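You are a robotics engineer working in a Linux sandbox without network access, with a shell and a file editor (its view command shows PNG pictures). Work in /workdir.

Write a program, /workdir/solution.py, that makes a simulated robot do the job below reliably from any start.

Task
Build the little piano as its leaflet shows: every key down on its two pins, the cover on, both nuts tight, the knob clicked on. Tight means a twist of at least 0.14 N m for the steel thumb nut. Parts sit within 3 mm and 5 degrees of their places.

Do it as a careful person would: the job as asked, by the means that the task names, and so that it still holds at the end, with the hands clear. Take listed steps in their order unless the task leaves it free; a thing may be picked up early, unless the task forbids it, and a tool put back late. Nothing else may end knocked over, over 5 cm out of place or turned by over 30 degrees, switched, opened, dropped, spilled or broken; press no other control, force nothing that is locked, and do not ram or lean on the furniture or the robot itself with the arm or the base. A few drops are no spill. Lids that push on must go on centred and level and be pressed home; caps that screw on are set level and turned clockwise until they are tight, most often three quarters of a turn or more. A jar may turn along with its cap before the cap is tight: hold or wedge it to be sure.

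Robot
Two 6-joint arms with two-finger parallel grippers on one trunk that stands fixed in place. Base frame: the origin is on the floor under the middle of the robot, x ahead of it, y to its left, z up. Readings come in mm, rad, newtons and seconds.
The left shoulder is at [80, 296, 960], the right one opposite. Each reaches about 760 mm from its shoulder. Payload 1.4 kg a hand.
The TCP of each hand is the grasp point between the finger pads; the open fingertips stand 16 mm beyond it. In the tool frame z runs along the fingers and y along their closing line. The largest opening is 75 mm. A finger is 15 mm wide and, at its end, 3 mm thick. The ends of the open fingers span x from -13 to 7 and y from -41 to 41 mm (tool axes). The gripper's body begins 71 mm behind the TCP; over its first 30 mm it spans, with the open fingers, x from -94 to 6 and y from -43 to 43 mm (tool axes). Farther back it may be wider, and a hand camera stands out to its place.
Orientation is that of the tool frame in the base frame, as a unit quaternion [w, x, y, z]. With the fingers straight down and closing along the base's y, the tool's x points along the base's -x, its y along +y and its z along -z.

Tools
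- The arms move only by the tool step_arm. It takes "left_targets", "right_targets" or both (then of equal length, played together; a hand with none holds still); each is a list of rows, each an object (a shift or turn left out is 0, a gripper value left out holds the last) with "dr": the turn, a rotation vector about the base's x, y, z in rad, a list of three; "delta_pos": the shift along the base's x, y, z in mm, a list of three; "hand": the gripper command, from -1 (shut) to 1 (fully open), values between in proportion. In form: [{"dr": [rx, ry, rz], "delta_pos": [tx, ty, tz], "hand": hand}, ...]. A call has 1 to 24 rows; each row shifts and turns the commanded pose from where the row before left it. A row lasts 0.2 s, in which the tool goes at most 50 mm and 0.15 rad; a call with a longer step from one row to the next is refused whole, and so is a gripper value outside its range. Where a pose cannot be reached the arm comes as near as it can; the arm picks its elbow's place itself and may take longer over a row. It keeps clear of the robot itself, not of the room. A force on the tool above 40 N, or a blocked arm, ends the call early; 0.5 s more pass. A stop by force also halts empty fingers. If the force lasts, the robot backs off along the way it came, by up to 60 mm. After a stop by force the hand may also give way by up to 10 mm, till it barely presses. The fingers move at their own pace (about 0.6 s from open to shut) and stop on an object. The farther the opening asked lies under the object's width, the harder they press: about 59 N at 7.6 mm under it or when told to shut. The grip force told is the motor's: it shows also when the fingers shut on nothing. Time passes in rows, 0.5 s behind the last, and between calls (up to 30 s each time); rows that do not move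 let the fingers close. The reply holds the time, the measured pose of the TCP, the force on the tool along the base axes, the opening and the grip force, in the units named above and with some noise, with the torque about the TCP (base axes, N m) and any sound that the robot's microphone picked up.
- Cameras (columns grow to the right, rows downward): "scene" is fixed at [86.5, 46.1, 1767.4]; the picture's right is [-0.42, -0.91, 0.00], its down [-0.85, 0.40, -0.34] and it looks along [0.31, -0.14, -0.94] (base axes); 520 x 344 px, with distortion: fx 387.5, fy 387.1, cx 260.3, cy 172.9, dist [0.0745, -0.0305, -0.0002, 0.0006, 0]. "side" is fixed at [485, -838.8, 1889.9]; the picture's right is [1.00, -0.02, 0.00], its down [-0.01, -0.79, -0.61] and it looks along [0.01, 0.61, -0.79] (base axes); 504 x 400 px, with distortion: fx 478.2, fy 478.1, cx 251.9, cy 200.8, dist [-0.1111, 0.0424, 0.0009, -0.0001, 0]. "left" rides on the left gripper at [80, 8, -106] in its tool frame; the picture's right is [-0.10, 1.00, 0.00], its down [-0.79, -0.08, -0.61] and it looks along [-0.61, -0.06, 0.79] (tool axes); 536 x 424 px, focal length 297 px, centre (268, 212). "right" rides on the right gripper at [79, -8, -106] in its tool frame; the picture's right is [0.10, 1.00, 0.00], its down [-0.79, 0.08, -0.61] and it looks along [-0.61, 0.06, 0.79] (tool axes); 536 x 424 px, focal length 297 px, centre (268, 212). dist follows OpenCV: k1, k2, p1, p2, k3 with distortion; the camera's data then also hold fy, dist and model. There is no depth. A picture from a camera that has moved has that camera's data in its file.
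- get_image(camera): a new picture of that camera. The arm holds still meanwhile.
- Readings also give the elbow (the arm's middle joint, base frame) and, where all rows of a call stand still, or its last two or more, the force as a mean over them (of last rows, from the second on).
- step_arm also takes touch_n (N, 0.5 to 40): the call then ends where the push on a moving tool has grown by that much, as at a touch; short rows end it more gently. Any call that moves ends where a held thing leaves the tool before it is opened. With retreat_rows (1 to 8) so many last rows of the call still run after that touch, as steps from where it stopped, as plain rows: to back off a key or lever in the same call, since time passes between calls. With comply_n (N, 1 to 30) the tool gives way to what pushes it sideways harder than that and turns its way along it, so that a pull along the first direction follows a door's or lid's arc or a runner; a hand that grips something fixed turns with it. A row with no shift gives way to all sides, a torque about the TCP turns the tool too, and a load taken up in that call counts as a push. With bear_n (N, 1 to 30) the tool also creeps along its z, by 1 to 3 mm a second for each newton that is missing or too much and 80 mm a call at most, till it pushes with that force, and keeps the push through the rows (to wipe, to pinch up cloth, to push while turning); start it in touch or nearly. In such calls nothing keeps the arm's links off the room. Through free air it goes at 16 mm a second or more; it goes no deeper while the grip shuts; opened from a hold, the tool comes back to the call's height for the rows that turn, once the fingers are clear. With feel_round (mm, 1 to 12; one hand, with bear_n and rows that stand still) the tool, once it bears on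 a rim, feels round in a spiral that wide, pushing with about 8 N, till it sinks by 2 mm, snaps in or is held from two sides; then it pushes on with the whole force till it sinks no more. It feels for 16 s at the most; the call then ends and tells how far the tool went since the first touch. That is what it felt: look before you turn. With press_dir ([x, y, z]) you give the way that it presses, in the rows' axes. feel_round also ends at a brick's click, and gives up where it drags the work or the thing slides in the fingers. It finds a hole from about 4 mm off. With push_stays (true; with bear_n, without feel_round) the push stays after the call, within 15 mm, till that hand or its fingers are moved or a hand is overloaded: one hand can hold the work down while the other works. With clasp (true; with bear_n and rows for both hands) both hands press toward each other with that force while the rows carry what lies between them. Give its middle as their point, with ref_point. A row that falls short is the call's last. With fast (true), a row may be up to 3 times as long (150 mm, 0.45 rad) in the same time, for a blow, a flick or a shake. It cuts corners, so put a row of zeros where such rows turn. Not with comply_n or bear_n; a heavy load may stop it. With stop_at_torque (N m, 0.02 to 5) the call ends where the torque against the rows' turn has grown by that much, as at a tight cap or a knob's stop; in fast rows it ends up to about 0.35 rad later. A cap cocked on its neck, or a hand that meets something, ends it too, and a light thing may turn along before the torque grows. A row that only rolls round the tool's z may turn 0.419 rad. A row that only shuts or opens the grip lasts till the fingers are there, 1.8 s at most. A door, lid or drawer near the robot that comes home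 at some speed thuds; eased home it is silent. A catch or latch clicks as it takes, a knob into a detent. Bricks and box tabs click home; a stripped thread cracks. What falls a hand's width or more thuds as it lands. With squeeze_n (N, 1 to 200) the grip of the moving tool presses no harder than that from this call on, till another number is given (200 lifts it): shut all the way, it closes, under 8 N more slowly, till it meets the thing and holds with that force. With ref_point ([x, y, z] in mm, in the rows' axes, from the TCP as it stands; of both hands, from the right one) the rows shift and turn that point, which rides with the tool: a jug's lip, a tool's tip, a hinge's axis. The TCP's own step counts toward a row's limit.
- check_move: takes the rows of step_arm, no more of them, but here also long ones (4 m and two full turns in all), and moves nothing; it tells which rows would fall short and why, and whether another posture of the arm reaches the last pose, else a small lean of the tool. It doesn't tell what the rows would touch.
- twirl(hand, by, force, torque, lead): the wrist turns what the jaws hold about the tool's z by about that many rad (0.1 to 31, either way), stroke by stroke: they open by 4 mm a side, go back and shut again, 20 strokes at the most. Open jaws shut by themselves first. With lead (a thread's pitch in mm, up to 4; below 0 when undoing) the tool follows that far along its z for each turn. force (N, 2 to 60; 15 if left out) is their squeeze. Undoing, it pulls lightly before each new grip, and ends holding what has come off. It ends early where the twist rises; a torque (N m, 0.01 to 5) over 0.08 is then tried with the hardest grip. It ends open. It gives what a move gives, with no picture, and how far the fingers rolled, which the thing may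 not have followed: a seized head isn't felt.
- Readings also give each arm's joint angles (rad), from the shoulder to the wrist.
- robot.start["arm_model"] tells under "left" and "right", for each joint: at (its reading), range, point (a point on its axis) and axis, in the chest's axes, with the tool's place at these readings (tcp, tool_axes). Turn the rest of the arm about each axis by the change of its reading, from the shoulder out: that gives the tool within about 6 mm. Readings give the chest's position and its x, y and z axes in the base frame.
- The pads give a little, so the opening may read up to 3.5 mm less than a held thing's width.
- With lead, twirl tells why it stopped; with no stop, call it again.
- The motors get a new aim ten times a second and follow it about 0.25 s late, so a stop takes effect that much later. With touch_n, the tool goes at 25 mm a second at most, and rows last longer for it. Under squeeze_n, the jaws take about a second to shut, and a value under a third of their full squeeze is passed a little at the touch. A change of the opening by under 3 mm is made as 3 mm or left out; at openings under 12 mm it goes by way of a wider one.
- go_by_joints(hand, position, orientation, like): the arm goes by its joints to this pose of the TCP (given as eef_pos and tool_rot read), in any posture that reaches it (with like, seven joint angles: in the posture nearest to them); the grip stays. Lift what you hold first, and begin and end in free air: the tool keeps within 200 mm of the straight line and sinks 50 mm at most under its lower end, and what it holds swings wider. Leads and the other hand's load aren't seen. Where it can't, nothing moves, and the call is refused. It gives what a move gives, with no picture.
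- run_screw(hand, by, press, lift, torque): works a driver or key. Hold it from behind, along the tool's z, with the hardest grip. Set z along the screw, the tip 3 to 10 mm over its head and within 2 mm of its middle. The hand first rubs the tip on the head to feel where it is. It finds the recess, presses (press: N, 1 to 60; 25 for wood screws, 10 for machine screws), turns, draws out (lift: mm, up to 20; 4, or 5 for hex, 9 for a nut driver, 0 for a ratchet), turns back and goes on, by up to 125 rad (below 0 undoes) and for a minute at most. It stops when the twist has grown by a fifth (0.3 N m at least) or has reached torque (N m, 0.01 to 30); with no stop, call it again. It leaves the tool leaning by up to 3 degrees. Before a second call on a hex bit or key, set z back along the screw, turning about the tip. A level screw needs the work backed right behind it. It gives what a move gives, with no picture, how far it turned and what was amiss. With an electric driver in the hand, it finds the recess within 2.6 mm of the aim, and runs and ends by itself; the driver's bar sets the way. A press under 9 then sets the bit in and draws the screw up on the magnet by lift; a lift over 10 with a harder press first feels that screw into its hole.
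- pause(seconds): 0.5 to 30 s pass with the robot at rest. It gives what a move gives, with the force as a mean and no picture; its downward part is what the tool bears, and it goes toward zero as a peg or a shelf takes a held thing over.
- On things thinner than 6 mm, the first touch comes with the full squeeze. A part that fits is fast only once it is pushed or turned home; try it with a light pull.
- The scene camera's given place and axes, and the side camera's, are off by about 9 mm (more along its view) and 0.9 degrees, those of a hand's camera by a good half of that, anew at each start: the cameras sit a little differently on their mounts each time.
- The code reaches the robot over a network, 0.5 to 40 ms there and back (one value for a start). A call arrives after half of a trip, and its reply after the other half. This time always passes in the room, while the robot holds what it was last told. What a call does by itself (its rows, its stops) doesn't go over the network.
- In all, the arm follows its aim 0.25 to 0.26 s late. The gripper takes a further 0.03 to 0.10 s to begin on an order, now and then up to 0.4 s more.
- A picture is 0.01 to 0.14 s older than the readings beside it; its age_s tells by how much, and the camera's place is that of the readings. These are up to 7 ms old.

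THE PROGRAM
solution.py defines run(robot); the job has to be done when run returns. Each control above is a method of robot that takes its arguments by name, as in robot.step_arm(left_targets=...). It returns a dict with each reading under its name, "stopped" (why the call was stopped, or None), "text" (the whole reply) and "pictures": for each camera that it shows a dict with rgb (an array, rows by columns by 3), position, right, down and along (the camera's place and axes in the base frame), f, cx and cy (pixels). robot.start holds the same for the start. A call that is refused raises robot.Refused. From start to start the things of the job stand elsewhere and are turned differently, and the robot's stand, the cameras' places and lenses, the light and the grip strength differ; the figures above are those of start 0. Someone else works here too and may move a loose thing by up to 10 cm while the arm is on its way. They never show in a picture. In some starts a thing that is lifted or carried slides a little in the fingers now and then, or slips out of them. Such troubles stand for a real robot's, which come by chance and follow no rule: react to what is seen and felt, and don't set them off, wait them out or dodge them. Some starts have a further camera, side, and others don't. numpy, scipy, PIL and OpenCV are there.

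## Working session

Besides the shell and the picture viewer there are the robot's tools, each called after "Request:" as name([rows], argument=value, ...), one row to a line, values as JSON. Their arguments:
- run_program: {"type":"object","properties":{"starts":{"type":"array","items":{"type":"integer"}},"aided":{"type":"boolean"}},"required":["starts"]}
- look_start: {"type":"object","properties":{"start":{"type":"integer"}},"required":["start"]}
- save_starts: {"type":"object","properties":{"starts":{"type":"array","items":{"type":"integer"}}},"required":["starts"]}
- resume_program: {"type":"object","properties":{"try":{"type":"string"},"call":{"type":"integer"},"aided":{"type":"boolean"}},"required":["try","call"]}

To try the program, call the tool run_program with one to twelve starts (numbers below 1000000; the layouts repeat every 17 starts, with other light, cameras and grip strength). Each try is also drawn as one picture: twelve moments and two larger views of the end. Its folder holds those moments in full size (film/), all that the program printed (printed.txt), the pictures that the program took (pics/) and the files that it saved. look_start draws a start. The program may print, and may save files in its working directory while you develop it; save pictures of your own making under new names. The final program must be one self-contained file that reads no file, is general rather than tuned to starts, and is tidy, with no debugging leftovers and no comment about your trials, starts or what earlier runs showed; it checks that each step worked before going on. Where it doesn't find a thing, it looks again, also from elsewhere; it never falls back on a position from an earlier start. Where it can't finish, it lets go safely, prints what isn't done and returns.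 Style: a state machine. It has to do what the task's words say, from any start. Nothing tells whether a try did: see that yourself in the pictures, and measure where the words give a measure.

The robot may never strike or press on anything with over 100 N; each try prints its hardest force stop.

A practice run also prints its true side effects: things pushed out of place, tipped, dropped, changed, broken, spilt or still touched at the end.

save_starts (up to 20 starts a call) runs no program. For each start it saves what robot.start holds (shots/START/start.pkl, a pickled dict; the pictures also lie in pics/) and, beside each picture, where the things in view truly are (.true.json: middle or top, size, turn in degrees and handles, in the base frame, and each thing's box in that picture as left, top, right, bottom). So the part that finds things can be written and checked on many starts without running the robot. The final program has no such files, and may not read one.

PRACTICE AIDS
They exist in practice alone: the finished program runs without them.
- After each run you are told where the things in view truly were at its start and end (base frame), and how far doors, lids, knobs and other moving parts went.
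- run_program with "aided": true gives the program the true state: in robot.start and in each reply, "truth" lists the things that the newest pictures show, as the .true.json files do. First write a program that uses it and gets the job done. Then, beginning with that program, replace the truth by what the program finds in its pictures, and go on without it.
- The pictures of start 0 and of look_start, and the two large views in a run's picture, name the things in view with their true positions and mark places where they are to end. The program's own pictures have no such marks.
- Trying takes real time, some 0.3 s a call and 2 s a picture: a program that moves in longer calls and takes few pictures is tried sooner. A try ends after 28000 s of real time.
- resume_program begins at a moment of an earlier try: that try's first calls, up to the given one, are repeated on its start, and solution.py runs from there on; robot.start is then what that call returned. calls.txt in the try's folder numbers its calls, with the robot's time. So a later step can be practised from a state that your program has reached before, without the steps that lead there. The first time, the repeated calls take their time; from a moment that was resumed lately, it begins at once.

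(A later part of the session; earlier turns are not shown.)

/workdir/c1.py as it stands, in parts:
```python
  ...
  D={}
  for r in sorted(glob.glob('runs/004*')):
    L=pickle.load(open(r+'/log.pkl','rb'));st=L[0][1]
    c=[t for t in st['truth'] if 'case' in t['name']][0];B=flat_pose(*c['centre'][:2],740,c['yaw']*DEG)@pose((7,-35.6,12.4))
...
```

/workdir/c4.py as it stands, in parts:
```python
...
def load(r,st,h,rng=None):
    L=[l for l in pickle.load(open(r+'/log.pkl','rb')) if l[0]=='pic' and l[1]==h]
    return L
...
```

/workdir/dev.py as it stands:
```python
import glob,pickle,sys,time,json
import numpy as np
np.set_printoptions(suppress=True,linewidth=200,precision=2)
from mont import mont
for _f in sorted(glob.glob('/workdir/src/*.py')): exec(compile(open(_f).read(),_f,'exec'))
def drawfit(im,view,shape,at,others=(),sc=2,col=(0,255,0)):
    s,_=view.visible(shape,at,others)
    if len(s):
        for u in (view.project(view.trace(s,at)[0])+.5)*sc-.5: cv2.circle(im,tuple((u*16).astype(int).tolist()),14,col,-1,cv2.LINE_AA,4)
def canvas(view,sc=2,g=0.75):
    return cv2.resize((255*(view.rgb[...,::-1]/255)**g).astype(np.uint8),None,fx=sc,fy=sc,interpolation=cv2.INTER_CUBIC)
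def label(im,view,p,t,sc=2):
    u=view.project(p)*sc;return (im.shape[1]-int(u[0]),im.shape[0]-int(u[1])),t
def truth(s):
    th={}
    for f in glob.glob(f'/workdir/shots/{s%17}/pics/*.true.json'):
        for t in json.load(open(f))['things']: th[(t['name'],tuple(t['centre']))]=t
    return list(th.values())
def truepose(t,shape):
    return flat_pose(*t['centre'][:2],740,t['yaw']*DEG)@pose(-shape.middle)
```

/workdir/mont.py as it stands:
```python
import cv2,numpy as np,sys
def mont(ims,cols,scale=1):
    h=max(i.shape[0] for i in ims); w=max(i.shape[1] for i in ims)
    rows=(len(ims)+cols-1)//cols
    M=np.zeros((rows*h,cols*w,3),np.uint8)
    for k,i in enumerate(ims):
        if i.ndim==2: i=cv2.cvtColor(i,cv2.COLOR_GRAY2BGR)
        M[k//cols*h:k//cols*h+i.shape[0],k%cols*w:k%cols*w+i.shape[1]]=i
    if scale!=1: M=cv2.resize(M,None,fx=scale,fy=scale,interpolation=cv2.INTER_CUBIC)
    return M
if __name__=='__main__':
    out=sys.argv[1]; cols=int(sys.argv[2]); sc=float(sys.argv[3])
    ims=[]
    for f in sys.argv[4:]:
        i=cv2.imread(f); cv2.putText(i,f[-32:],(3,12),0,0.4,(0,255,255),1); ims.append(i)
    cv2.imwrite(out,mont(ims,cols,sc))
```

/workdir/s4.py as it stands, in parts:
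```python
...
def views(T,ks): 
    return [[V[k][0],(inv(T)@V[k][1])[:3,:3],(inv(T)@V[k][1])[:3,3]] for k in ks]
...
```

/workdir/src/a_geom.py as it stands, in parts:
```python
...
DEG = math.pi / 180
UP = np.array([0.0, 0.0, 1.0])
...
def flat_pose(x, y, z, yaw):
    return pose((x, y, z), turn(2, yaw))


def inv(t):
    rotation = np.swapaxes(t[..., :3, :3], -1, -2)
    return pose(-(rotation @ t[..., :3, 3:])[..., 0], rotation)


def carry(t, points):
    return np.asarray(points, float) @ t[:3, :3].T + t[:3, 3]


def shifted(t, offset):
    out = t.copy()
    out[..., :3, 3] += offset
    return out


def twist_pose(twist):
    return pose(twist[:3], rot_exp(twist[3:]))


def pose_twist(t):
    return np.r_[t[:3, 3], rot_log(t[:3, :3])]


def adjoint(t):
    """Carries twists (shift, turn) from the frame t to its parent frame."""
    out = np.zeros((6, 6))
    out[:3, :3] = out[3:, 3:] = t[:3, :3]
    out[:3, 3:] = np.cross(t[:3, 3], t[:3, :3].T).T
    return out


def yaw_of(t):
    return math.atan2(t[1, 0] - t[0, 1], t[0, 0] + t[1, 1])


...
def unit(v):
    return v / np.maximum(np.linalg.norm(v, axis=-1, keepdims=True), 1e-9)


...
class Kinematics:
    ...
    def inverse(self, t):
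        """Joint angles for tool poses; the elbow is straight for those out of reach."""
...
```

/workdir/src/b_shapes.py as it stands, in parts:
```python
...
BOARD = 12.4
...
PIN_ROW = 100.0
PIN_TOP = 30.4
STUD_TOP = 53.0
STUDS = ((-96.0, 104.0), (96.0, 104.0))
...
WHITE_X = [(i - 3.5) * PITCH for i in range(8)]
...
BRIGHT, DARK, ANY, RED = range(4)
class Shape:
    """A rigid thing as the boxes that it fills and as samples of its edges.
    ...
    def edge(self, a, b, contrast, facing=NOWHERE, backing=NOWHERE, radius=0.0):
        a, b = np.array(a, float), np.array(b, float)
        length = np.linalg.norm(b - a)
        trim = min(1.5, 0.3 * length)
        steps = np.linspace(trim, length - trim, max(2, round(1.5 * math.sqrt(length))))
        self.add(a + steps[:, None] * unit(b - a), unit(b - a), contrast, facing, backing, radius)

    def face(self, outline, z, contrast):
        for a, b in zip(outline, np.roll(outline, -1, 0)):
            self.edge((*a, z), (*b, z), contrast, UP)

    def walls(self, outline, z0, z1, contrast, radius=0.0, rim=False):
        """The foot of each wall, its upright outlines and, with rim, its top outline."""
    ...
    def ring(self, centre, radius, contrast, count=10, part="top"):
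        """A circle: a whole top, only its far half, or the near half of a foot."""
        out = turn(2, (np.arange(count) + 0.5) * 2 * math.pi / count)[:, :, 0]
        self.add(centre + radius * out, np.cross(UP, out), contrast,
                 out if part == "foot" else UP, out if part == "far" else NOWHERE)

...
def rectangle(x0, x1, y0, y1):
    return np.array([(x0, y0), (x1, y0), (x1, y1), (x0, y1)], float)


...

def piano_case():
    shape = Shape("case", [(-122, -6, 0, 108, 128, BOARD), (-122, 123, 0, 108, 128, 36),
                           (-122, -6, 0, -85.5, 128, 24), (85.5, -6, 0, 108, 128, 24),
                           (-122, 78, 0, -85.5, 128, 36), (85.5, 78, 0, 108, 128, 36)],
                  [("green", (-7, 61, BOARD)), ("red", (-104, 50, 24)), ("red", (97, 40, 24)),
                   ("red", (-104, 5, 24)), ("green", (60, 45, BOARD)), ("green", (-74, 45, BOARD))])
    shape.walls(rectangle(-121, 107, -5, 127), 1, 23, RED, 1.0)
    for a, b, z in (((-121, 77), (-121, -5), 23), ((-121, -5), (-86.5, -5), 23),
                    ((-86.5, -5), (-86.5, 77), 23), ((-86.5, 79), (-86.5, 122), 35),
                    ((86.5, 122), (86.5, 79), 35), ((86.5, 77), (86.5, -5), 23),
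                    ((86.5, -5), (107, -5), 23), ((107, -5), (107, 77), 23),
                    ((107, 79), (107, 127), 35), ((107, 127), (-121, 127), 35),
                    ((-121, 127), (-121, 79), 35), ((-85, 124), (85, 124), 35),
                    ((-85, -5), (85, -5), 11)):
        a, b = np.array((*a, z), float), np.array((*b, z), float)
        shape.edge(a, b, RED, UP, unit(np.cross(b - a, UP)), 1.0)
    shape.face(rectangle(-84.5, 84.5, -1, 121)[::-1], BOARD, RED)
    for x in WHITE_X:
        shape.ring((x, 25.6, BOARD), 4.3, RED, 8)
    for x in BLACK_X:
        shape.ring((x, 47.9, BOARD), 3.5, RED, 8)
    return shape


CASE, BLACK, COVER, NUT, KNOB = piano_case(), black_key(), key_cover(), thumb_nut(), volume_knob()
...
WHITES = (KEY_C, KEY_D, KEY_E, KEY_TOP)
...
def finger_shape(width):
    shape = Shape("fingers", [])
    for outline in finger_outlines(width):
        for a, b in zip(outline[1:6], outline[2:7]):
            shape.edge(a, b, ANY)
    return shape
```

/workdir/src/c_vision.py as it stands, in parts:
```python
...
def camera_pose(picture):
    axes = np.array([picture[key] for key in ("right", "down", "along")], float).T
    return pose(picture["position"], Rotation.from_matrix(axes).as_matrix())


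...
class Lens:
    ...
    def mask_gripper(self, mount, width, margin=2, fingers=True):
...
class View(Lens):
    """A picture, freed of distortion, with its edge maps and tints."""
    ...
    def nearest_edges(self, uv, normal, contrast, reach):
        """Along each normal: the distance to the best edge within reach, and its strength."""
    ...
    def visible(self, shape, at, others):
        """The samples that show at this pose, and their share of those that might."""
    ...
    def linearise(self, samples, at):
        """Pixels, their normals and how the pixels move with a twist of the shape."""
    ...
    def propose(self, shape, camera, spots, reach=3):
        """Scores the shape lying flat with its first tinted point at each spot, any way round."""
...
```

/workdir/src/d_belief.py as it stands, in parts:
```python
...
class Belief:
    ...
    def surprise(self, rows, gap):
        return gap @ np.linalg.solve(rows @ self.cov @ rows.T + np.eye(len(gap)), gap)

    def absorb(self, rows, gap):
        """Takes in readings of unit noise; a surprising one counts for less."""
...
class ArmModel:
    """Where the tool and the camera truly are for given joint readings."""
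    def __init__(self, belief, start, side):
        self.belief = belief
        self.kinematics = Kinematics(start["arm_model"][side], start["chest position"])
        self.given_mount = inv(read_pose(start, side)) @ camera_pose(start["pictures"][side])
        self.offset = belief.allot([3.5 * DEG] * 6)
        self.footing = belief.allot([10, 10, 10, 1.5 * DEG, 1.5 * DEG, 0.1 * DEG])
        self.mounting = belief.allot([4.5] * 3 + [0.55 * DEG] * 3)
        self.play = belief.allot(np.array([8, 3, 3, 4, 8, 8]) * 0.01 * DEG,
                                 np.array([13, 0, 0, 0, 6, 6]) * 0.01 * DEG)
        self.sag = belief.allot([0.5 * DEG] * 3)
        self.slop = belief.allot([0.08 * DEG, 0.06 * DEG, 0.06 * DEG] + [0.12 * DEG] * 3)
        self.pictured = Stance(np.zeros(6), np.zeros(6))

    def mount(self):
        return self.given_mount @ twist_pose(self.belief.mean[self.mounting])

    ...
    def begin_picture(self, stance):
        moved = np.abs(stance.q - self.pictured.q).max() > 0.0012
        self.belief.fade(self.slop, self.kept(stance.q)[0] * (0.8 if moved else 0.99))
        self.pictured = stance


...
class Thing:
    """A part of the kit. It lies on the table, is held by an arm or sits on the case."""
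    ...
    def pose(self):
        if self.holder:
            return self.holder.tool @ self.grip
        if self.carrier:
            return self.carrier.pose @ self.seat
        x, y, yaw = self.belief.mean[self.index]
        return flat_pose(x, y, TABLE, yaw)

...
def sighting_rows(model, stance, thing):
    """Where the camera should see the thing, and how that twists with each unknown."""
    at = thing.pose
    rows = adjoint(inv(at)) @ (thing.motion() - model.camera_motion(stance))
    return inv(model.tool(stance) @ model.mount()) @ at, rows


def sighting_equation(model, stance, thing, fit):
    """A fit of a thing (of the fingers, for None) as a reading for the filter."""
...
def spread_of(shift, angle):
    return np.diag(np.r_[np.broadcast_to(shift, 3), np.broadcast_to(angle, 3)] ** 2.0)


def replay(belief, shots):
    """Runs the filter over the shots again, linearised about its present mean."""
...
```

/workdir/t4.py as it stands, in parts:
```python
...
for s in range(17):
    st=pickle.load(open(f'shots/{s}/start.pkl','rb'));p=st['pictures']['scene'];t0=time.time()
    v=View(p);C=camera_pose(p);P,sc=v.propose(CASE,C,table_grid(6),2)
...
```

```bash
cd /workdir && cat > t5.py <<'E'
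from dev import *
OUT=[]
for r in sorted(glob.glob('runs/004*')):
    L=pickle.load(open(r+'/log.pkl','rb'));st=L[0][1];B=Belief();t0=time.time()
    TH=truth(int(r.split('start')[1]))
    case=Thing(B,CASE,shifted(truepose([t for t in TH if 'case' in t['name']][0],CASE),(8,-8,0)),(12,12,.02));shots=[];views=[]
    for h in('left','right'):
        m=ArmModel(B,st,h);prev=np.zeros(6);n=0;log=[]
        for l in L:
            if l[0]!='pic' or l[1]!=h: continue
            q=m.kinematics.inverse(camera_pose(l[2])@inv(m.given_mount));s=Stance(q,np.clip((q-prev)/.003,-1,1));prev=q
            m.begin_picture(s);sg=[];v=View(l[2]);fs=0
            if n<3:
                v.mask_gripper(m.mount(),75,8,False)
                H=adjoint(m.mount());f=v.fit(finger_shape(l[3][h+'_width']),inv(m.mount()),H@(B.cov[np.ix_(m.mounting,m.mounting)]+spread_of(1,.005))@H.T);fs=f.support
                if f.support>.5: sg.append((None,f));B.absorb(*sighting_equation(m,s,None,f))
                v=View(l[2])
            v.mask_gripper(m.mount(),75)
            Z,H=sighting_rows(m,s,case);f=v.fit(CASE,Z,1.5*H@B.cov@H.T+spread_of(.5,.003))
            eq=sighting_equation(m,s,case,f);log.append((round(fs,2),round(float(f.support),2),int(B.surprise(*eq)),round(float(np.linalg.norm(pose_twist(inv(Z)@f.pose)[:3])),1)))
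            if f.support>.45: sg.append((case,f));B.absorb(*eq)
            shots.append((m,s,sg));n+=1;views.append((v,f,m,s))
            if n<7 or n==20: replay(B,shots)
        print(r[5:],h,' '.join(f'{a[1]}/{a[2]}/{a[3]}' for a in log[:13]),[float(a[0]) for a in log[:3]])
        print('   off',B.mean[m.offset]/DEG,'play',B.mean[m.play]/DEG,'sag',B.mean[m.sag]/DEG,'foot',B.mean[m.footing]*[1,1,1,57,57,57])
    print(time.time()-t0)
    OUT.append((r,[(v.rgb.astype(np.uint8),v.free,case.pose@inv(f.pose),f.support) for v,f,m,s in views],case.pose))
pickle.dump(OUT,open('views4.pkl','wb'))
E
python t5.py
```

```text
004_start1 left 0.77/2/17.8 0.8/1/2.6 0.81/1/2.8 0.79/2/1.3 0.84/2/1.3 0.73/5/0.9 0.83/1/0.2 0.73/4/1.2 0.85/1/0.8 0.86/1/0.6 0.78/1/0.4 0.74/5/2.1 0.79/1/0.5 [0.87, 0.85, 0.87]
   off [ 0.21  0.08 -0.81  4.04 -1.09 -1.42] play [ 0.16  0.01 -0.01  0.01  0.09 -0.  ] sag [ 0.31 -0.1   0.1 ] foot [ 8.44 -2.55 -6.82  0.57 -0.14  0.  ]
004_start1 right 0.71/1/7.0 0.75/0/0.6 0.79/2/1.2 0.8/1/1.1 0.82/4/1.0 0.81/1/0.4 0.71/2/0.7 0.73/1/0.6 0.83/0/0.2 0.85/2/0.6 0.86/8/1.0 0.71/5/1.0 0.76/10/1.0 [0.83, 0.77, 0.83]
   off [ 0.75  0.17  0.35 -2.83 -1.04 -1.25] play [0.11 0.01 0.01 0.   0.06 0.03] sag [0.29 0.06 0.18] foot [-6.86 -3.63  2.8  -0.41 -0.24  0.  ]
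3.5065877437591553
004_start11 left 0.87/1/17.7 0.81/3/1.6 0.85/3/3.0 0.87/7/2.7 0.88/8/1.4 0.85/3/2.6 0.82/2/0.7 0.78/5/1.3 0.82/4/1.7 0.84/3/0.3 0.86/8/0.9 0.87/3/1.1 0.88/5/0.7 [0.75, 0.85, 0.88]
   off [-0.78  0.25  0.38 -3.77  0.83  1.25] play [ 0.15  0.   -0.01  0.    0.11  0.03] sag [ 0.37 -0.02  0.43] foot [-1.62 -0.92 -0.82 -0.13 -0.76 -0.  ]
004_start11 right 0.79/1/4.4 0.78/6/5.9 0.79/12/7.5 0.73/27/6.3 0.8/2/1.7 0.8/1/0.4 0.83/2/1.9 0.81/3/1.4 0.84/4/1.8 0.8/3/1.7 0.81/1/0.4 0.77/1/1.3 0.81/4/1.9 [0.87, 0.83, 0.91]
   off [-1.54  1.09 -0.42 -2.22  4.93 -2.12] play [ 0.14  0.01 -0.03  0.03  0.05  0.04] sag [ 0.26 -0.33 -0.09] foot [-2.97 -7.46  0.74 -1.42 -1.24 -0.  ]
2.421013832092285
004_start4 left 0.92/0/10.8 0.89/1/2.1 0.93/3/0.8 0.93/1/0.6 0.92/4/2.3 0.95/2/1.1 0.84/1/1.1 0.87/2/0.6 0.88/2/1.8 0.89/1/0.6 0.94/2/1.0 0.95/3/1.1 0.95/1/0.6 [0.87, 0.93, 0.86]
   off [-0.32 -0.52  0.71  0.12  0.83  0.66] play [ 0.14  0.   -0.01  0.02  0.07  0.02] sag [ 0.59 -0.16  0.58] foot [ 4.48 -2.74 -3.71  0.06 -0.53 -0.  ]
004_start4 right 0.83/0/11.6 0.72/1/2.1 0.85/1/2.4 0.85/3/1.4 0.8/3/1.9 0.77/1/0.7 0.84/5/2.2 0.75/5/1.2 0.74/3/1.4 0.85/1/1.0 0.83/3/1.0 0.84/17/1.6 0.78/4/1.4 [0.9, 0.85, 0.82]
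   off [-0.55  0.85  0.39  0.15  1.98 -1.72] play [0.13 0.02 0.   0.02 0.07 0.02] sag [0.19 0.19 0.31] foot [ 2.39 -5.06  3.21 -0.66 -0.88 -0.  ]
2.5527048110961914
004_start8 left 0.88/1/10.4 0.82/1/0.7 0.83/0/0.2 0.88/3/1.4 0.82/1/1.2 0.85/7/2.5 0.84/7/0.9 0.89/2/0.9 0.89/9/1.6 0.89/8/1.0 0.88/4/0.8 0.87/11/0.1 0.88/1/0.4 [0.81, 0.85, 0.8]
   off [-0.18 -2.03  0.33  1.51  1.44  2.15] play [ 0.16  0.01 -0.01  0.01  0.08  0.01] sag [ 0.63 -0.29  0.22] foot [ 5.   -3.97 -6.83  0.66  0.66 -0.  ]
004_start8 right 0.91/1/31.6 0.87/6/3.8 0.88/14/4.4 0.79/9/3.4 0.89/8/2.6 0.91/9/1.9 0.82/3/0.6 0.92/10/1.6 0.88/2/1.2 0.88/6/2.0 0.9/5/1.4 0.74/17/1.2 0.91/2/1.0 [0.9, 0.95, 0.93]
   off [-0.84  1.6  -1.66  6.31  1.31  0.65] play [ 0.17  0.02 -0.01  0.    0.1  -0.01] sag [ 0.21 -0.13 -0.19] foot [  7.86  -3.65 -10.45  -0.06  -1.14  -0.  ]
2.5143659114837646
```

```bash
cd /workdir && cat > geo.py <<'E'
from dev import *
def mkview(rgb,free):
    v=View(dict(rgb=rgb,f=297.2,cx=268.,cy=212.));v.free=free;return v
def refine(shape,obs,fixed=(),psig=(3,3,.25,.003,.003,.03),reach=3.5,its=4,minn=25):
    """obs: list of (view,pose,others). prints per group offsets"""
    S0=shape.samples.copy();G=int(S0[-1,14])+1;obs=[list(o) for o in obs];tot=np.zeros((G,4));P0=[o[1] for o in obs]
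    cen=np.array([S0[S0[:,14]==g,:3].mean(0) for g in range(G)]);ring=np.array([np.linalg.norm(S0[S0[:,14]==g,3:6].mean(0))<.5 for g in range(G)])
    def radial(s): g=s[:,14].astype(int);return np.where(ring[g][:,None],np.cross(s[:,3:6],UP),0)
    for it in range(its):
        A=np.zeros((4*G,4*G));b=np.zeros(4*G);keep=[];cnt=np.zeros(G);stg=np.zeros(G);tn=np.zeros(G);rs=np.zeros(G)
        for o,p0 in zip(obs,P0):
            v,at,oth=o;s,_=v.visible(shape,at,oth)
            if len(s)<8: keep.append(None);continue
            uv,n,mo,sc=v.linearise(s,at);gap,st=v.nearest_edges(uv,n,s[:,13].astype(int),reach if it<its-2 else 2.0);R=np.einsum('ni,nik->nk',n,mo);g=s[:,14].astype(int)
            w=st/(1+(gap/(1.5 if it<its-2 else .6))**2)/.3**2;J=np.zeros((len(s),G,4));k=np.arange(len(s));J[k,g,:3]=R[:,:3]
            J[k,g,3]=np.where(ring[g],(R[:,:3]*radial(s)).sum(1),-sc*(s[:,12]>1.5));J=J.reshape(len(s),-1)
            Pi=np.diag(1/np.square(psig));Hi=np.linalg.inv(R.T@(w[:,None]*R)+Pi);X=J.T@(w[:,None]*R);e=R.T@(w*gap)-Pi@pose_twist(inv(p0)@at)
            A+=J.T@(w[:,None]*J)-X@Hi@X.T;b+=J.T@(w*gap)-X@Hi@e;keep.append((Hi,X,e));np.add.at(cnt,g,st);np.add.at(tn,g,1);np.add.at(rs,g,st*np.minimum(np.abs(gap/sc),1))
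        pr=np.full((G,4),1/1.0**2)
        for g,ks in fixed: pr[g,ks]=1e8
        x=np.linalg.solve(A+np.diag(pr.ravel()),b-pr.ravel()*tot.ravel());tot+=x.reshape(G,4)
        for o,k in zip(obs,keep):
            if k: o[1]=o[1]@twist_pose(k[0]@(k[2]-k[1].T@x))
        g=S0[:,14].astype(int);shape.samples=S0.copy();shape.samples[:,:3]+=tot[g,:3]+radial(S0)*tot[g,3:];shape.samples[:,12]+=tot[g,3]*(S0[:,12]>1.5)
    sd=np.sqrt(np.diag(np.linalg.inv(A+np.diag(pr.ravel())))).reshape(G,4)
    print(shape.name,len(obs))
    for g in range(G):
        if cnt[g]<minn: continue
        s=S0[S0[:,14]==g][0];d='ring' if ring[g] else 'xyz'[np.abs(s[3:6]).argmax()]
        r=np.linalg.norm((s[:3]-cen[g])[:2]) if ring[g] else s[12]
        print(f' {g:2d} {d:4s} n{int(cnt[g]):4d} s{cnt[g]/tn[g]:.2f} e{rs[g]/cnt[g]:.2f}',' '.join(f'{c}={a+t:.2f}({t:+.2f})' if e<.35 and e>1e-3 else f'{c}~{a:.0f}' for c,a,t,e in zip('xyzr',[*cen[g],r],tot[g],sd[g])))
    return obs
if __name__=='__main__':
    O=pickle.load(open('views4.pkl','rb'));obs=[]
    for r,V,T in O: obs+=[(mkview(a,b),inv(C)@T,()) for a,b,C,s in V[::2] if s>.6]
    G=int(CASE.samples[-1,14])+1
    refine(CASE,obs,[(g,[0,1,2]) for g in range(G-13,G-5)]+[(g,[0,2]) for g in range(G-5,G)],psig=(3,3,3,.03,.03,.03),minn=60)
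E
python geo.py
```

```text
case 80
  0 x    n 776 s0.85 e0.12 x~-7 y=-4.96(+0.04) z=2.72(+1.72) r~1
  1 z    n 177 s0.89 e0.14 x=106.37(-0.63) y=-4.90(+0.10) z~12 r~1
  6 x    n 213 s0.88 e0.06 x~-7 y=126.80(-0.20) z=3.10(+2.10) r~1
 11 z    n 140 s0.89 e0.12 x=-120.55(+0.45) y=-4.81(+0.19) z~12 r~1
 12 y    n 636 s0.94 e0.09 x=-120.94(+0.06) y~36 z=22.89(-0.11) r~1
 13 x    n 227 s0.95 e0.11 x~-104 y=-4.90(+0.10) z=23.07(+0.07) r~1
 14 y    n 179 s0.95 e0.15 x=-85.87(+0.63) y~36 z=21.25(-1.75) r~1
 15 y    n  86 s0.84 e0.14 x=-85.99(+0.51) y~100 z=35.26(+0.26) r~1
 16 y    n  66 s0.87 e0.12 x=86.22(-0.28) y~100 z=35.52(+0.52) r~1
 17 y    n 102 s0.96 e0.14 x=86.17(-0.33) y~36 z=22.68(-0.32) r~1
 18 x    n 161 s0.94 e0.14 x~97 y=-4.81(+0.19) z=23.07(+0.07) r~1
 19 y    n 734 s0.94 e0.11 x=106.93(-0.07) y~36 z=22.97(-0.03) r~1
 20 y    n 472 s0.85 e0.13 x=107.05(+0.05) y~103 z=35.48(+0.48) r~1
 21 x    n 932 s0.90 e0.13 x~-7 y=126.77(-0.23) z=35.60(+0.60) r~1
 22 y    n 335 s0.92 e0.11 x=-120.95(+0.05) y~103 z=35.63(+0.63) r~1
 23 x    n 243 s0.95 e0.12 x~-0 y=123.52(-0.48) z=34.91(-0.09) r~1
 24 x    n 522 s0.92 e0.14 x~-0 y=-4.85(+0.15) z=11.42(+0.42) r~1
 25 x    n 642 s0.63 e0.23 x~-0 y=120.83(-0.17) z=12.19(-0.21) r~0
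 26 y    n 947 s0.88 e0.15 x=84.01(-0.49) y~60 z=12.29(-0.11) r~0
 27 x    n1433 s0.97 e0.10 x~0 y=-1.05(-0.05) z=12.31(-0.09) r~0
 28 y    n 954 s0.89 e0.14 x=-84.04(+0.46) y~60 z=12.25(-0.15) r~0
 29 ring n 541 s0.89 e0.13 x~-74 y~26 z~12 r=4.31(+0.01)
 30 ring n 556 s0.91 e0.13 x~-52 y~26 z~12 r=4.34(+0.04)
 31 ring n 567 s0.91 e0.13 x~-32 y~26 z~12 r=4.35(+0.05)
 32 ring n 565 s0.91 e0.12 x~-10 y~26 z~12 r=4.36(+0.06)
 33 ring n 559 s0.91 e0.13 x~10 y~26 z~12 r=4.34(+0.04)
 34 ring n 548 s0.91 e0.13 x~32 y~26 z~12 r=4.34(+0.04)
 35 ring n 529 s0.91 e0.13 x~52 y~26 z~12 r=4.35(+0.05)
 36 ring n 511 s0.89 e0.14 x~74 y~26 z~12 r=4.33(+0.03)
 37 ring n 503 s0.81 e0.18 x~-63 y=47.91(+0.01) z~12 r=3.57(+0.07)
 38 ring n 523 s0.82 e0.17 x~-42 y=47.90(+0.00) z~12 r=3.60(+0.10)
 39 ring n 526 s0.82 e0.17 x~-0 y=47.91(+0.01) z~12 r=3.63(+0.13)
 40 ring n 509 s0.82 e0.17 x~21 y=47.89(-0.01) z~12 r=3.61(+0.11)
 41 ring n 489 s0.82 e0.18 x~42 y=47.92(+0.02) z~12 r=3.61(+0.11)
```

```bash
cd /workdir && python - <<'E'
s=open('src/b_shapes.py').read()
a=s.index('def piano_case');b=s.index('    for x in WHITE_X:\n        shape.ring((x, 25.6')
s=s[:a]+'''def piano_case():
    shape = Shape("case", [(-122, -6, 0, 108, 128, BOARD), (-122, 122.7, 0, 108, 128, TOWER),
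                           (-122, -6, 0, -85.2, 128, 24), (85.2, -6, 0, 108, 128, 24),
                           (-122, 78, 0, -85.2, 128, TOWER), (85.2, 78, 0, 108, 128, TOWER)],
                  [("green", (-7, 61, BOARD)), ("red", (-104, 50, 24)), ("red", (97, 40, 24)),
                   ("red", (-104, 5, 24)), ("green", (60, 45, BOARD)), ("green", (-74, 45, BOARD))])
    left, right, front, back, inner, high = -120.95, 106.95, -4.9, 126.8, 86.2, TOWER - 1
    shape.walls(rectangle(left, right, front, back), 2.8, 23, RED, 1.0)
    for a, b, z in (((left, 77), (left, front), 23), ((left, front), (-inner, front), 23),
                    ((-inner, front), (-inner, 77), 23), ((-inner, 79), (-inner, 122), high),
                    ((inner, 122), (inner, 79), high), ((inner, 77), (inner, front), 23),
                    ((inner, front), (right, front), 23), ((right, front), (right, 77), 23),
                    ((right, 79), (right, back), high), ((right, back), (left, back), high),
                    ((left, back), (left, 79), high), ((-85, 123.7), (85, 123.7), high),
                    ((-85, front), (85, front), 11.4)):
        a, b = np.array((*a, z), float), np.array((*b, z), float)
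        shape.edge(a, b, RED, UP, unit(np.cross(b - a, UP)), 1.0)
    shape.face(rectangle(-84.1, 84.1, -1, 120.8)[::-1], BOARD, RED)
'''+s[b:]
s=s.replace('PIN_TOP = 30.4','PIN_TOP = 30.4\nTOWER = 36.5').replace('4.3, RED','4.34, RED').replace('3.5, RED','3.6, RED')
open('src/b_shapes.py','w').write(s)
s=open('src/c_vision.py').read()
s+='''
    def candidates(self, shapes, camera, spread, others, tries):
        """Fits of the shapes lying on the table, the best first, with their poses there.

        spread is the camera's twist covariance in the base frame.
        """
        spots = table_spots(camera[:2, 3], 450, 3.0 if shapes[0].turns else 1.5)
        proposals = [(score, shape, at) for shape in shapes for at, score in zip(*self.propose(shape, camera, spots))]
        tried, found = [], []
        for score, shape, at in sorted(proposals, key=lambda p: -p[0]):
            if score < 0.35 or len(tried) >= tries:
                break
            middle = carry(at, shape.middle)
            if any(shape is s and np.linalg.norm(middle - m) < 14 and at[:2, 0] @ x > 0.9 for s, m, x in tried):
                continue
            if any(covers(s, camera @ place, middle, 2) for s, place in others if s is not LEAFLET):
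                continue
            tried.append((shape, middle, at[:2, 0]))
            to_part = adjoint(inv(at))
            doubt = to_part @ spread @ to_part.T + flat_spread(shape, 3, 3 * DEG)
            fit = self.fit(shape, inv(camera) @ at, doubt, others)
            if fit:
                found.append((shape, fit))
        return sorted(found, key=lambda f: -f[1].support)


def table_spots(centre, reach, step):
    line = np.arange(-reach, reach, step)
    return np.stack(np.meshgrid(line, line), -1).reshape(-1, 2) + centre


def covers(shape, at, point, margin):
    local = carry(inv(at), point)[:2]
    low, high = shape.boxes[:, 0, :2] - margin, shape.boxes[:, 1, :2] + margin
    return ((local > low) & (local < high)).all(1).any()


def flat_spread(shape, shift, angle):
    """The twist covariance of a thing that slides and turns about its middle on the table."""
    about = adjoint(pose(shape.middle))
    return about @ spread_of((shift, shift, 0.2), (0.002, 0.002, angle * shape.turns + 1e-4)) @ about.T
'''
open('src/c_vision.py','w').write(s)
E
echo "LEAFLET=None" >> dev.py
cat > t6.py <<'E'
from geo import *
O=pickle.load(open('views4.pkl','rb'));R=[];ims=[]
for r,V,T in O:
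    TH=truth(int(r.split('start')[1]))
    for k,(a,b,C,s) in list(enumerate(V))[::2]:
        v=mkview(a,b);oth=[(CASE,inv(C)@T)];t0=time.time();A=adjoint(T);sp=A@spread_of(.3,.002)@A.T;im=canvas(v,1.5);lb=[]
        for shapes,n in((WHITES,24),((BLACK,),8),((COVER,),3),((NUT,),5),((KNOB,),3)):
            acc=[]
            for sh,f in v.candidates(shapes,C,sp,oth,n):
                at=C@f.pose;m=carry(at,sh.middle)
                dup=[x for x in acc if np.linalg.norm(x[0]-m)<12]
                if dup:
                    if sh is not dup[0][1]['shape'] or at[:2,0]@dup[0][1]['at'][:2,0]<0: dup[0][1].setdefault('second',f.support)
                    continue
                d=min([np.linalg.norm(np.array(t['centre'][:2])-m[:2]) for t in TH if sh.name.split()[-1 if 'top' not in sh.name else 1] in t['name'] or ('white' in sh.name and 'white' in t['name'])]+[99])
                e=dict(run=r,k=k,shape=sh,name=sh.name,sup=f.support,seen=f.seen,d=d,at=at,pose=f.pose,dist=np.linalg.norm(f.pose[:3,3]));acc.append((m,e));R.append(e)
                if f.support>.45: drawfit(im,v,sh,f.pose,oth,1.5);lb.append(label(im,v,carry(f.pose,sh.middle),f'{sh.name[-5:]} {f.support:.2f}',1.5))
        im=cv2.rotate(im,cv2.ROTATE_180)
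        for p,t in lb: cv2.putText(im,t,p,0,.45,(0,255,255))
        if k%20==2: ims.append(im[130:])
    print(r,time.time()-t0)
for e in R: e.pop('shape')
pickle.dump(R,open('det4.pkl','wb'));cv2.imwrite('v/a.png',mont(ims[:6],2))
for n in sorted({e['name'] for e in R}):
    for nm,sel in(('true',lambda e:e['d']<4),('other',lambda e:e['d']>=4)):
        x=[e for e in R if e['name']==n and sel(e) and e['seen']>.6]
        if x: print(n,nm,len(x),np.percentile([e['sup'] for e in x],[0,10,50,90,100]),'gap',np.percentile([e['sup']-e.get('second',0) for e in x],[0,10,50]))
E
python t6.py
```

```text
runs/004_start1 5.602458715438843
runs/004_start11 5.492530345916748
runs/004_start4 4.386725187301636
runs/004_start8 11.952167749404907
black key true 28 [0.63 0.7  0.77 0.82 0.87] gap [0.18 0.34 0.75]
black key other 253 [0.27 0.38 0.47 0.78 0.87] gap [0.   0.06 0.43]
cover true 5 [0.77 0.78 0.8  0.86 0.87] gap [0.77 0.78 0.8 ]
cover other 18 [0.21 0.24 0.36 0.59 0.9 ] gap [0.21 0.24 0.36]
knob other 128 [0.23 0.31 0.41 0.72 0.91] gap [0.23 0.31 0.41]
nut true 1 [0.88 0.88 0.88 0.88 0.88] gap [0.88 0.88 0.88]
nut other 242 [0.21 0.35 0.54 0.77 0.89] gap [0.21 0.35 0.54]
top white key true 10 [0.78 0.88 0.92 0.97 0.98] gap [0.   0.01 0.11]
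top white key other 141 [0.19 0.34 0.48 0.64 0.99] gap [0.   0.   0.05]
white key C/F true 14 [0.76 0.77 0.85 0.93 0.95] gap [0.1  0.12 0.16]
white key C/F other 60 [0.22 0.27 0.37 0.51 0.94] gap [0.   0.01 0.12]
white key D/G/A true 15 [0.8  0.83 0.9  0.97 0.97] gap [0.07 0.08 0.14]
white key D/G/A other 90 [0.2  0.29 0.36 0.82 0.89] gap [0.   0.01 0.12]
white key E/B true 5 [0.82 0.83 0.88 0.97 0.98] gap [0.13 0.14 0.16]
white key E/B other 104 [0.19 0.28 0.4  0.7  0.91] gap [0.   0.01 0.08]
```

View /workdir/v/a.png

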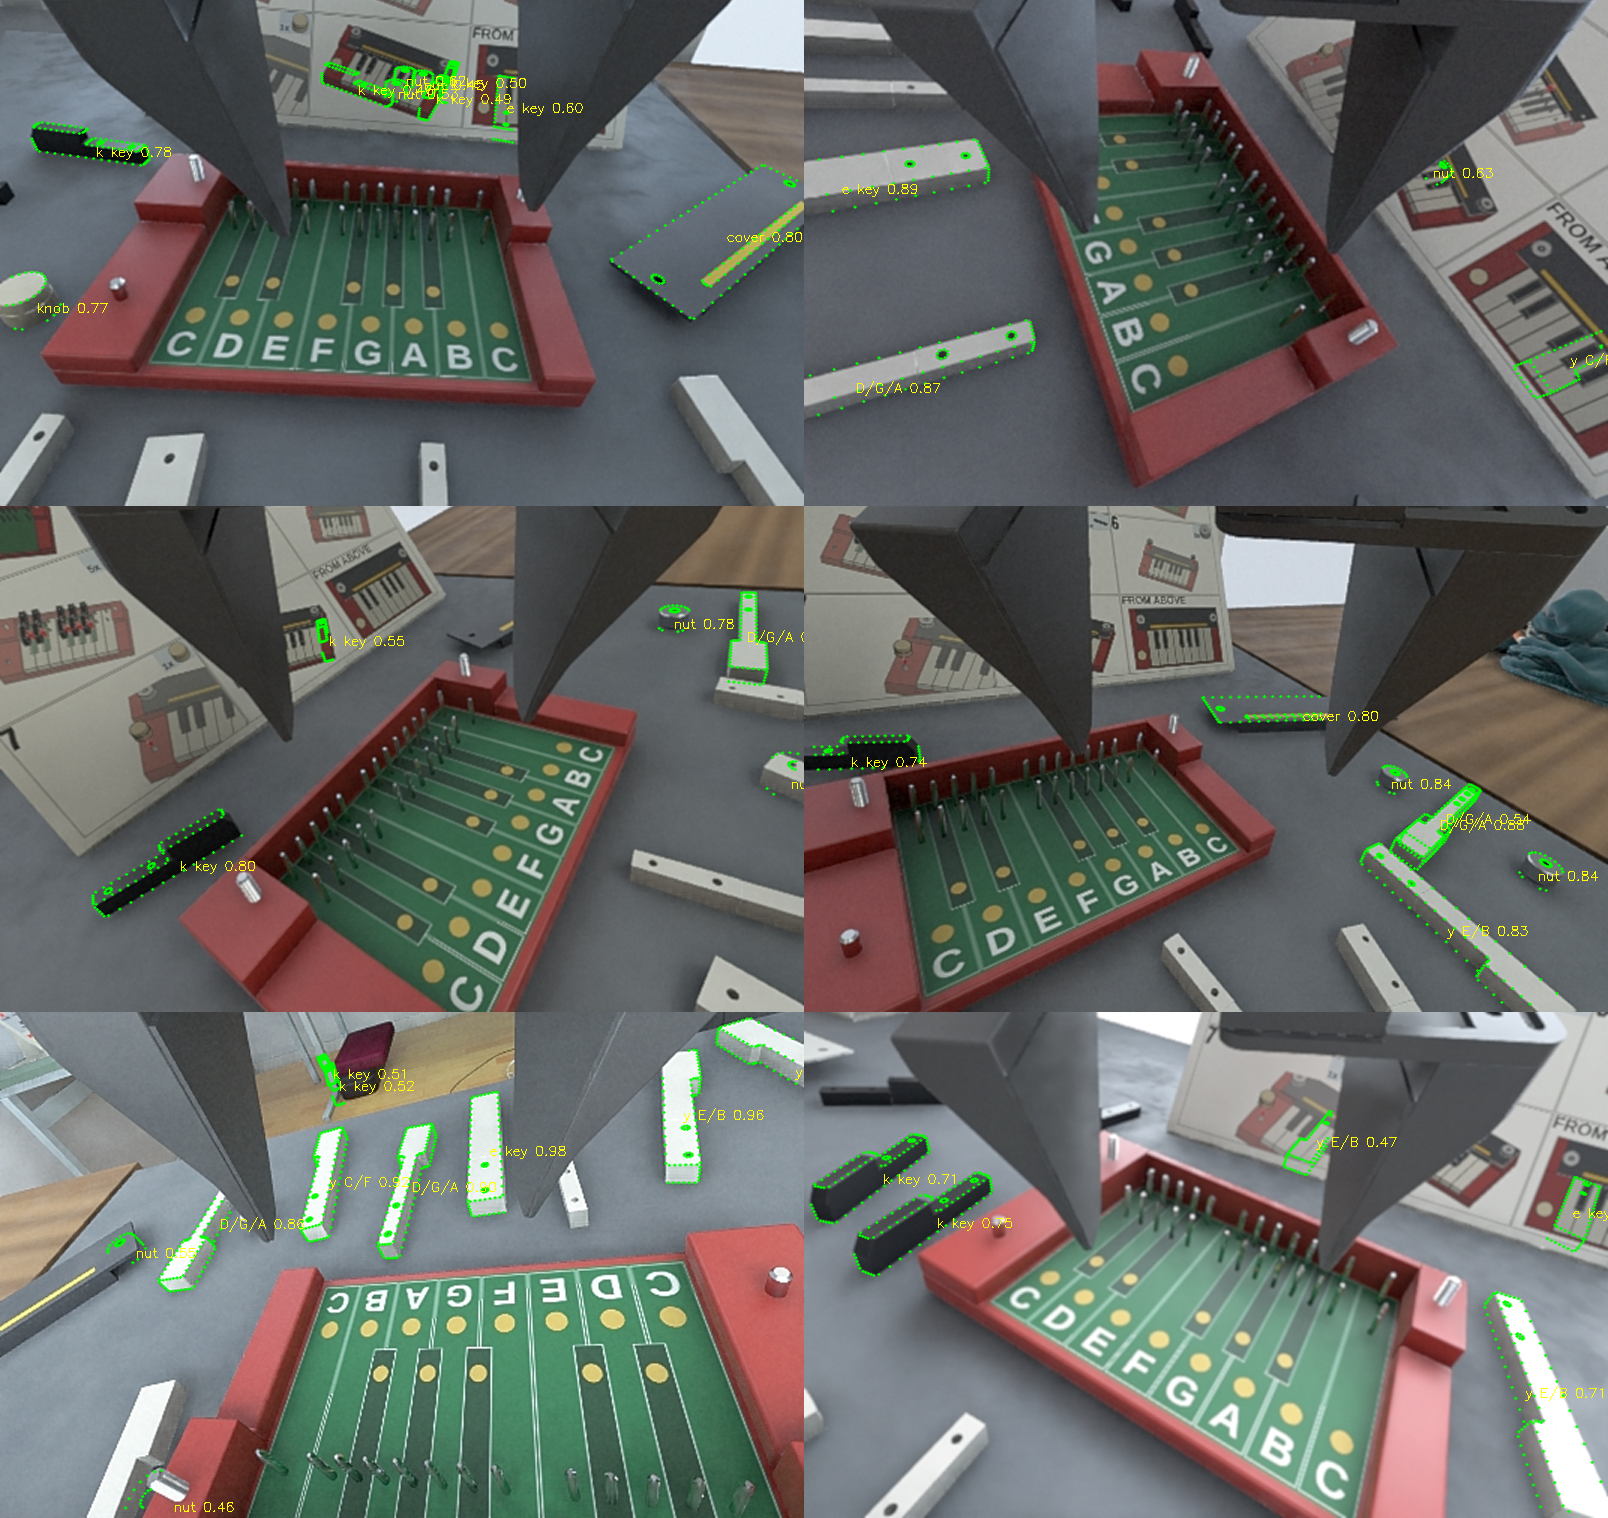

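```bash
cd /workdir && cat > t7.py <<'E'
from geo import *
O={r:(V,T) for r,V,T in pickle.load(open('views4.pkl','rb'))};R=pickle.load(open('det4.pkl','rb'));VW={}
for sh in WHITES[:3]+(BLACK,COVER,NUT,KNOB):
    obs=[]
    for e in R:
        if e['name']==sh.name and e['sup']>.7 and e['seen']>.5 and e['dist']<290:
            V,T=O[e['run']];a,b,C,s=V[e['k']];v=VW.setdefault((e['run'],e['k']),mkview(a,b))
            at=e['at'];m=carry(at,sh.middle);at=flat_pose(m[0],m[1],740,yaw_of(at))@pose(-sh.middle)
            obs.append((v,inv(C)@at,[(CASE,inv(C)@T)]))
    G=int(sh.samples[-1,14])+1
    refine(sh,obs,[(G-1,[0,1])] if sh not in(NUT,KNOB) else [(g,[0,1]) for g in range(G)],minn=30,its=5)
E
python t7.py
```

```text
white key C/F 7
  1 y    n  47 s0.99 e0.06 x=10.12(+0.12) y~-82 z=11.57(-0.43) r~0
  3 y    n  90 s0.99 e0.10 x=4.51(-0.29) y~-22 z=11.62(-0.38) r~0
  4 x    n  35 s0.99 e0.05 x~-3 y=20.15(+0.15) z=11.86(-0.14) r~0
  5 y    n  96 s0.99 e0.09 x=-10.18(-0.18) y~-40 z=11.69(-0.31) r~0
 13 y    n  37 s0.77 e0.16 x=4.13(-0.67) y~-22 z~0 r~0
 19 y    n  35 s0.88 e0.10 x=-10.12(-0.12) y~-40 z~0 r~0
 22 ring n  47 s0.99 e0.08 x=0.01(+0.01) y=-11.86(+0.14) z=11.83(-0.17) r=1.50(-0.25)
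 23 ring n  47 s0.99 e0.08 x~-0 y~12 z=11.76(-0.24) r=1.51(-0.24)
white key D/G/A 21
  0 x    n  55 s0.99 e0.08 x~0 y=-99.77(+0.23) z=11.35(-0.65) r~0
  1 y    n 120 s0.99 e0.10 x=10.12(+0.12) y~-82 z=11.47(-0.53) r~0
  2 x    n  55 s0.98 e0.13 x~7 y=-63.63(-0.13) z=11.36(-0.64) r~0
  3 y    n 275 s0.99 e0.14 x=4.55(-0.25) y~-22 z=11.57(-0.43) r~0
  4 x    n  84 s0.93 e0.07 x~0 y=20.24(+0.24) z=11.75(-0.25) r~0
  5 y    n 272 s0.99 e0.13 x=-4.53(+0.27) y~-22 z=11.67(-0.33) r~0
  6 x    n  55 s0.98 e0.10 x~-7 y=-63.60(-0.10) z=11.31(-0.69) r~0
  7 y    n 125 s0.99 e0.10 x=-10.07(-0.07) y~-82 z=11.58(-0.42) r~0
 13 z    n  30 s0.91 e0.19 x=9.99(-0.01) y~-64 z~6 r~0
 15 y    n  63 s0.81 e0.15 x=4.44(-0.36) y~-22 z=0.26(+0.26) r~0
 18 x    n  35 s0.88 e0.08 x~0 y=20.21(+0.21) z=0.14(+0.14) r~0
 21 y    n 106 s0.79 e0.15 x=-4.51(+0.29) y~-22 z=0.41(+0.41) r~0
 25 y    n  59 s0.80 e0.25 x=-9.98(+0.02) y~-82 z=0.29(+0.29) r~0
 28 ring n 158 s0.99 e0.10 x=0.01(+0.01) y=-11.89(+0.11) z=11.68(-0.32) r=1.52(-0.23)
 29 ring n 142 s0.99 e0.09 x~-0 y~12 z=11.70(-0.30) r=1.51(-0.24)
white key E/B 9
  1 y    n  98 s0.99 e0.12 x=10.25(+0.25) y~-40 z=11.82(-0.18) r~0
  2 x    n  47 s0.98 e0.07 x~3 y=20.16(+0.16) z=11.75(-0.25) r~0
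  3 y    n 100 s0.99 e0.12 x=-4.45(+0.35) y~-22 z=11.77(-0.23) r~0
  9 y    n  34 s0.77 e0.21 x=10.21(+0.21) y~-40 z~0 r~0
 22 ring n  71 s0.99 e0.07 x=0.07(+0.07) y=-11.84(+0.16) z=11.79(-0.21) r=1.60(-0.15)
 23 ring n  63 s0.99 e0.08 x~-0 y~12 z=11.77(-0.23) r=1.56(-0.19)
black key 9
  3 y    n  79 s0.98 e0.09 x=5.09(+0.39) y~-22 z~0 r~0
 13 y    n  77 s0.92 e0.13 x=5.24(+0.54) y~-0 z=11.91(-0.09) r~0
 14 x    n  32 s0.80 e0.14 x~0 y=20.01(+0.01) z=11.79(-0.21) r~0
 15 y    n  78 s0.94 e0.14 x=-5.17(-0.47) y~-0 z=11.80(-0.20) r~0
 17 y    n  72 s0.90 e0.12 x=4.26(+0.46) y~-40 z=19.86(-0.64) r~0
 19 y    n  74 s0.92 e0.13 x=-4.31(-0.51) y~-40 z=20.46(-0.04) r~0
 20 ring n  70 s0.98 e0.11 x=0.05(+0.05) y=-11.93(+0.07) z=11.87(-0.13) r=1.60(-0.15)
 21 ring n  63 s0.99 e0.10 x~-0 y~12 z=12.00(-0.00) r=1.62(-0.13)
cover 0
nut 1
knob 2
  0 ring n  47 s0.99 e0.06 x~-0 y~0 z~17 r=10.43(+0.13)
```

```bash
cd /workdir && cat > t8.py <<'E'
from dev import *
ims=[]
for s,c in((1,'scene'),(1,'side'),(3,'side'),(16,'side')):
    p=pickle.load(open(f'shots/{s}/start.pkl','rb'))['pictures'][c];v=View(p);im=canvas(v,1.7,.9)
    for x in range(0,536,50): cv2.putText(im,str(x),(int(x*1.7),20),0,0.4,(0,255,255));cv2.line(im,(int(x*1.7),0),(int(x*1.7),9),(0,255,255))
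    for y in range(50,424,50): cv2.putText(im,str(y),(10,int(y*1.7)),0,0.4,(0,255,255));cv2.line(im,(0,int(y*1.7)),(9,int(y*1.7)),(0,255,255))
    ims.append(im);print(p['rgb'].shape,p['position'])
cv2.imwrite('v/a.png',mont(ims,2))
E
python t8.py
```

```text
(344, 520, 3) [ 635.   -87.9 1814. ]
(400, 504, 3) [ 149.2  671.5 1458.1]
(400, 504, 3) [ 687.  -724.9 1411.5]
(400, 504, 3) [  102.1 -1302.   1637.6]
```

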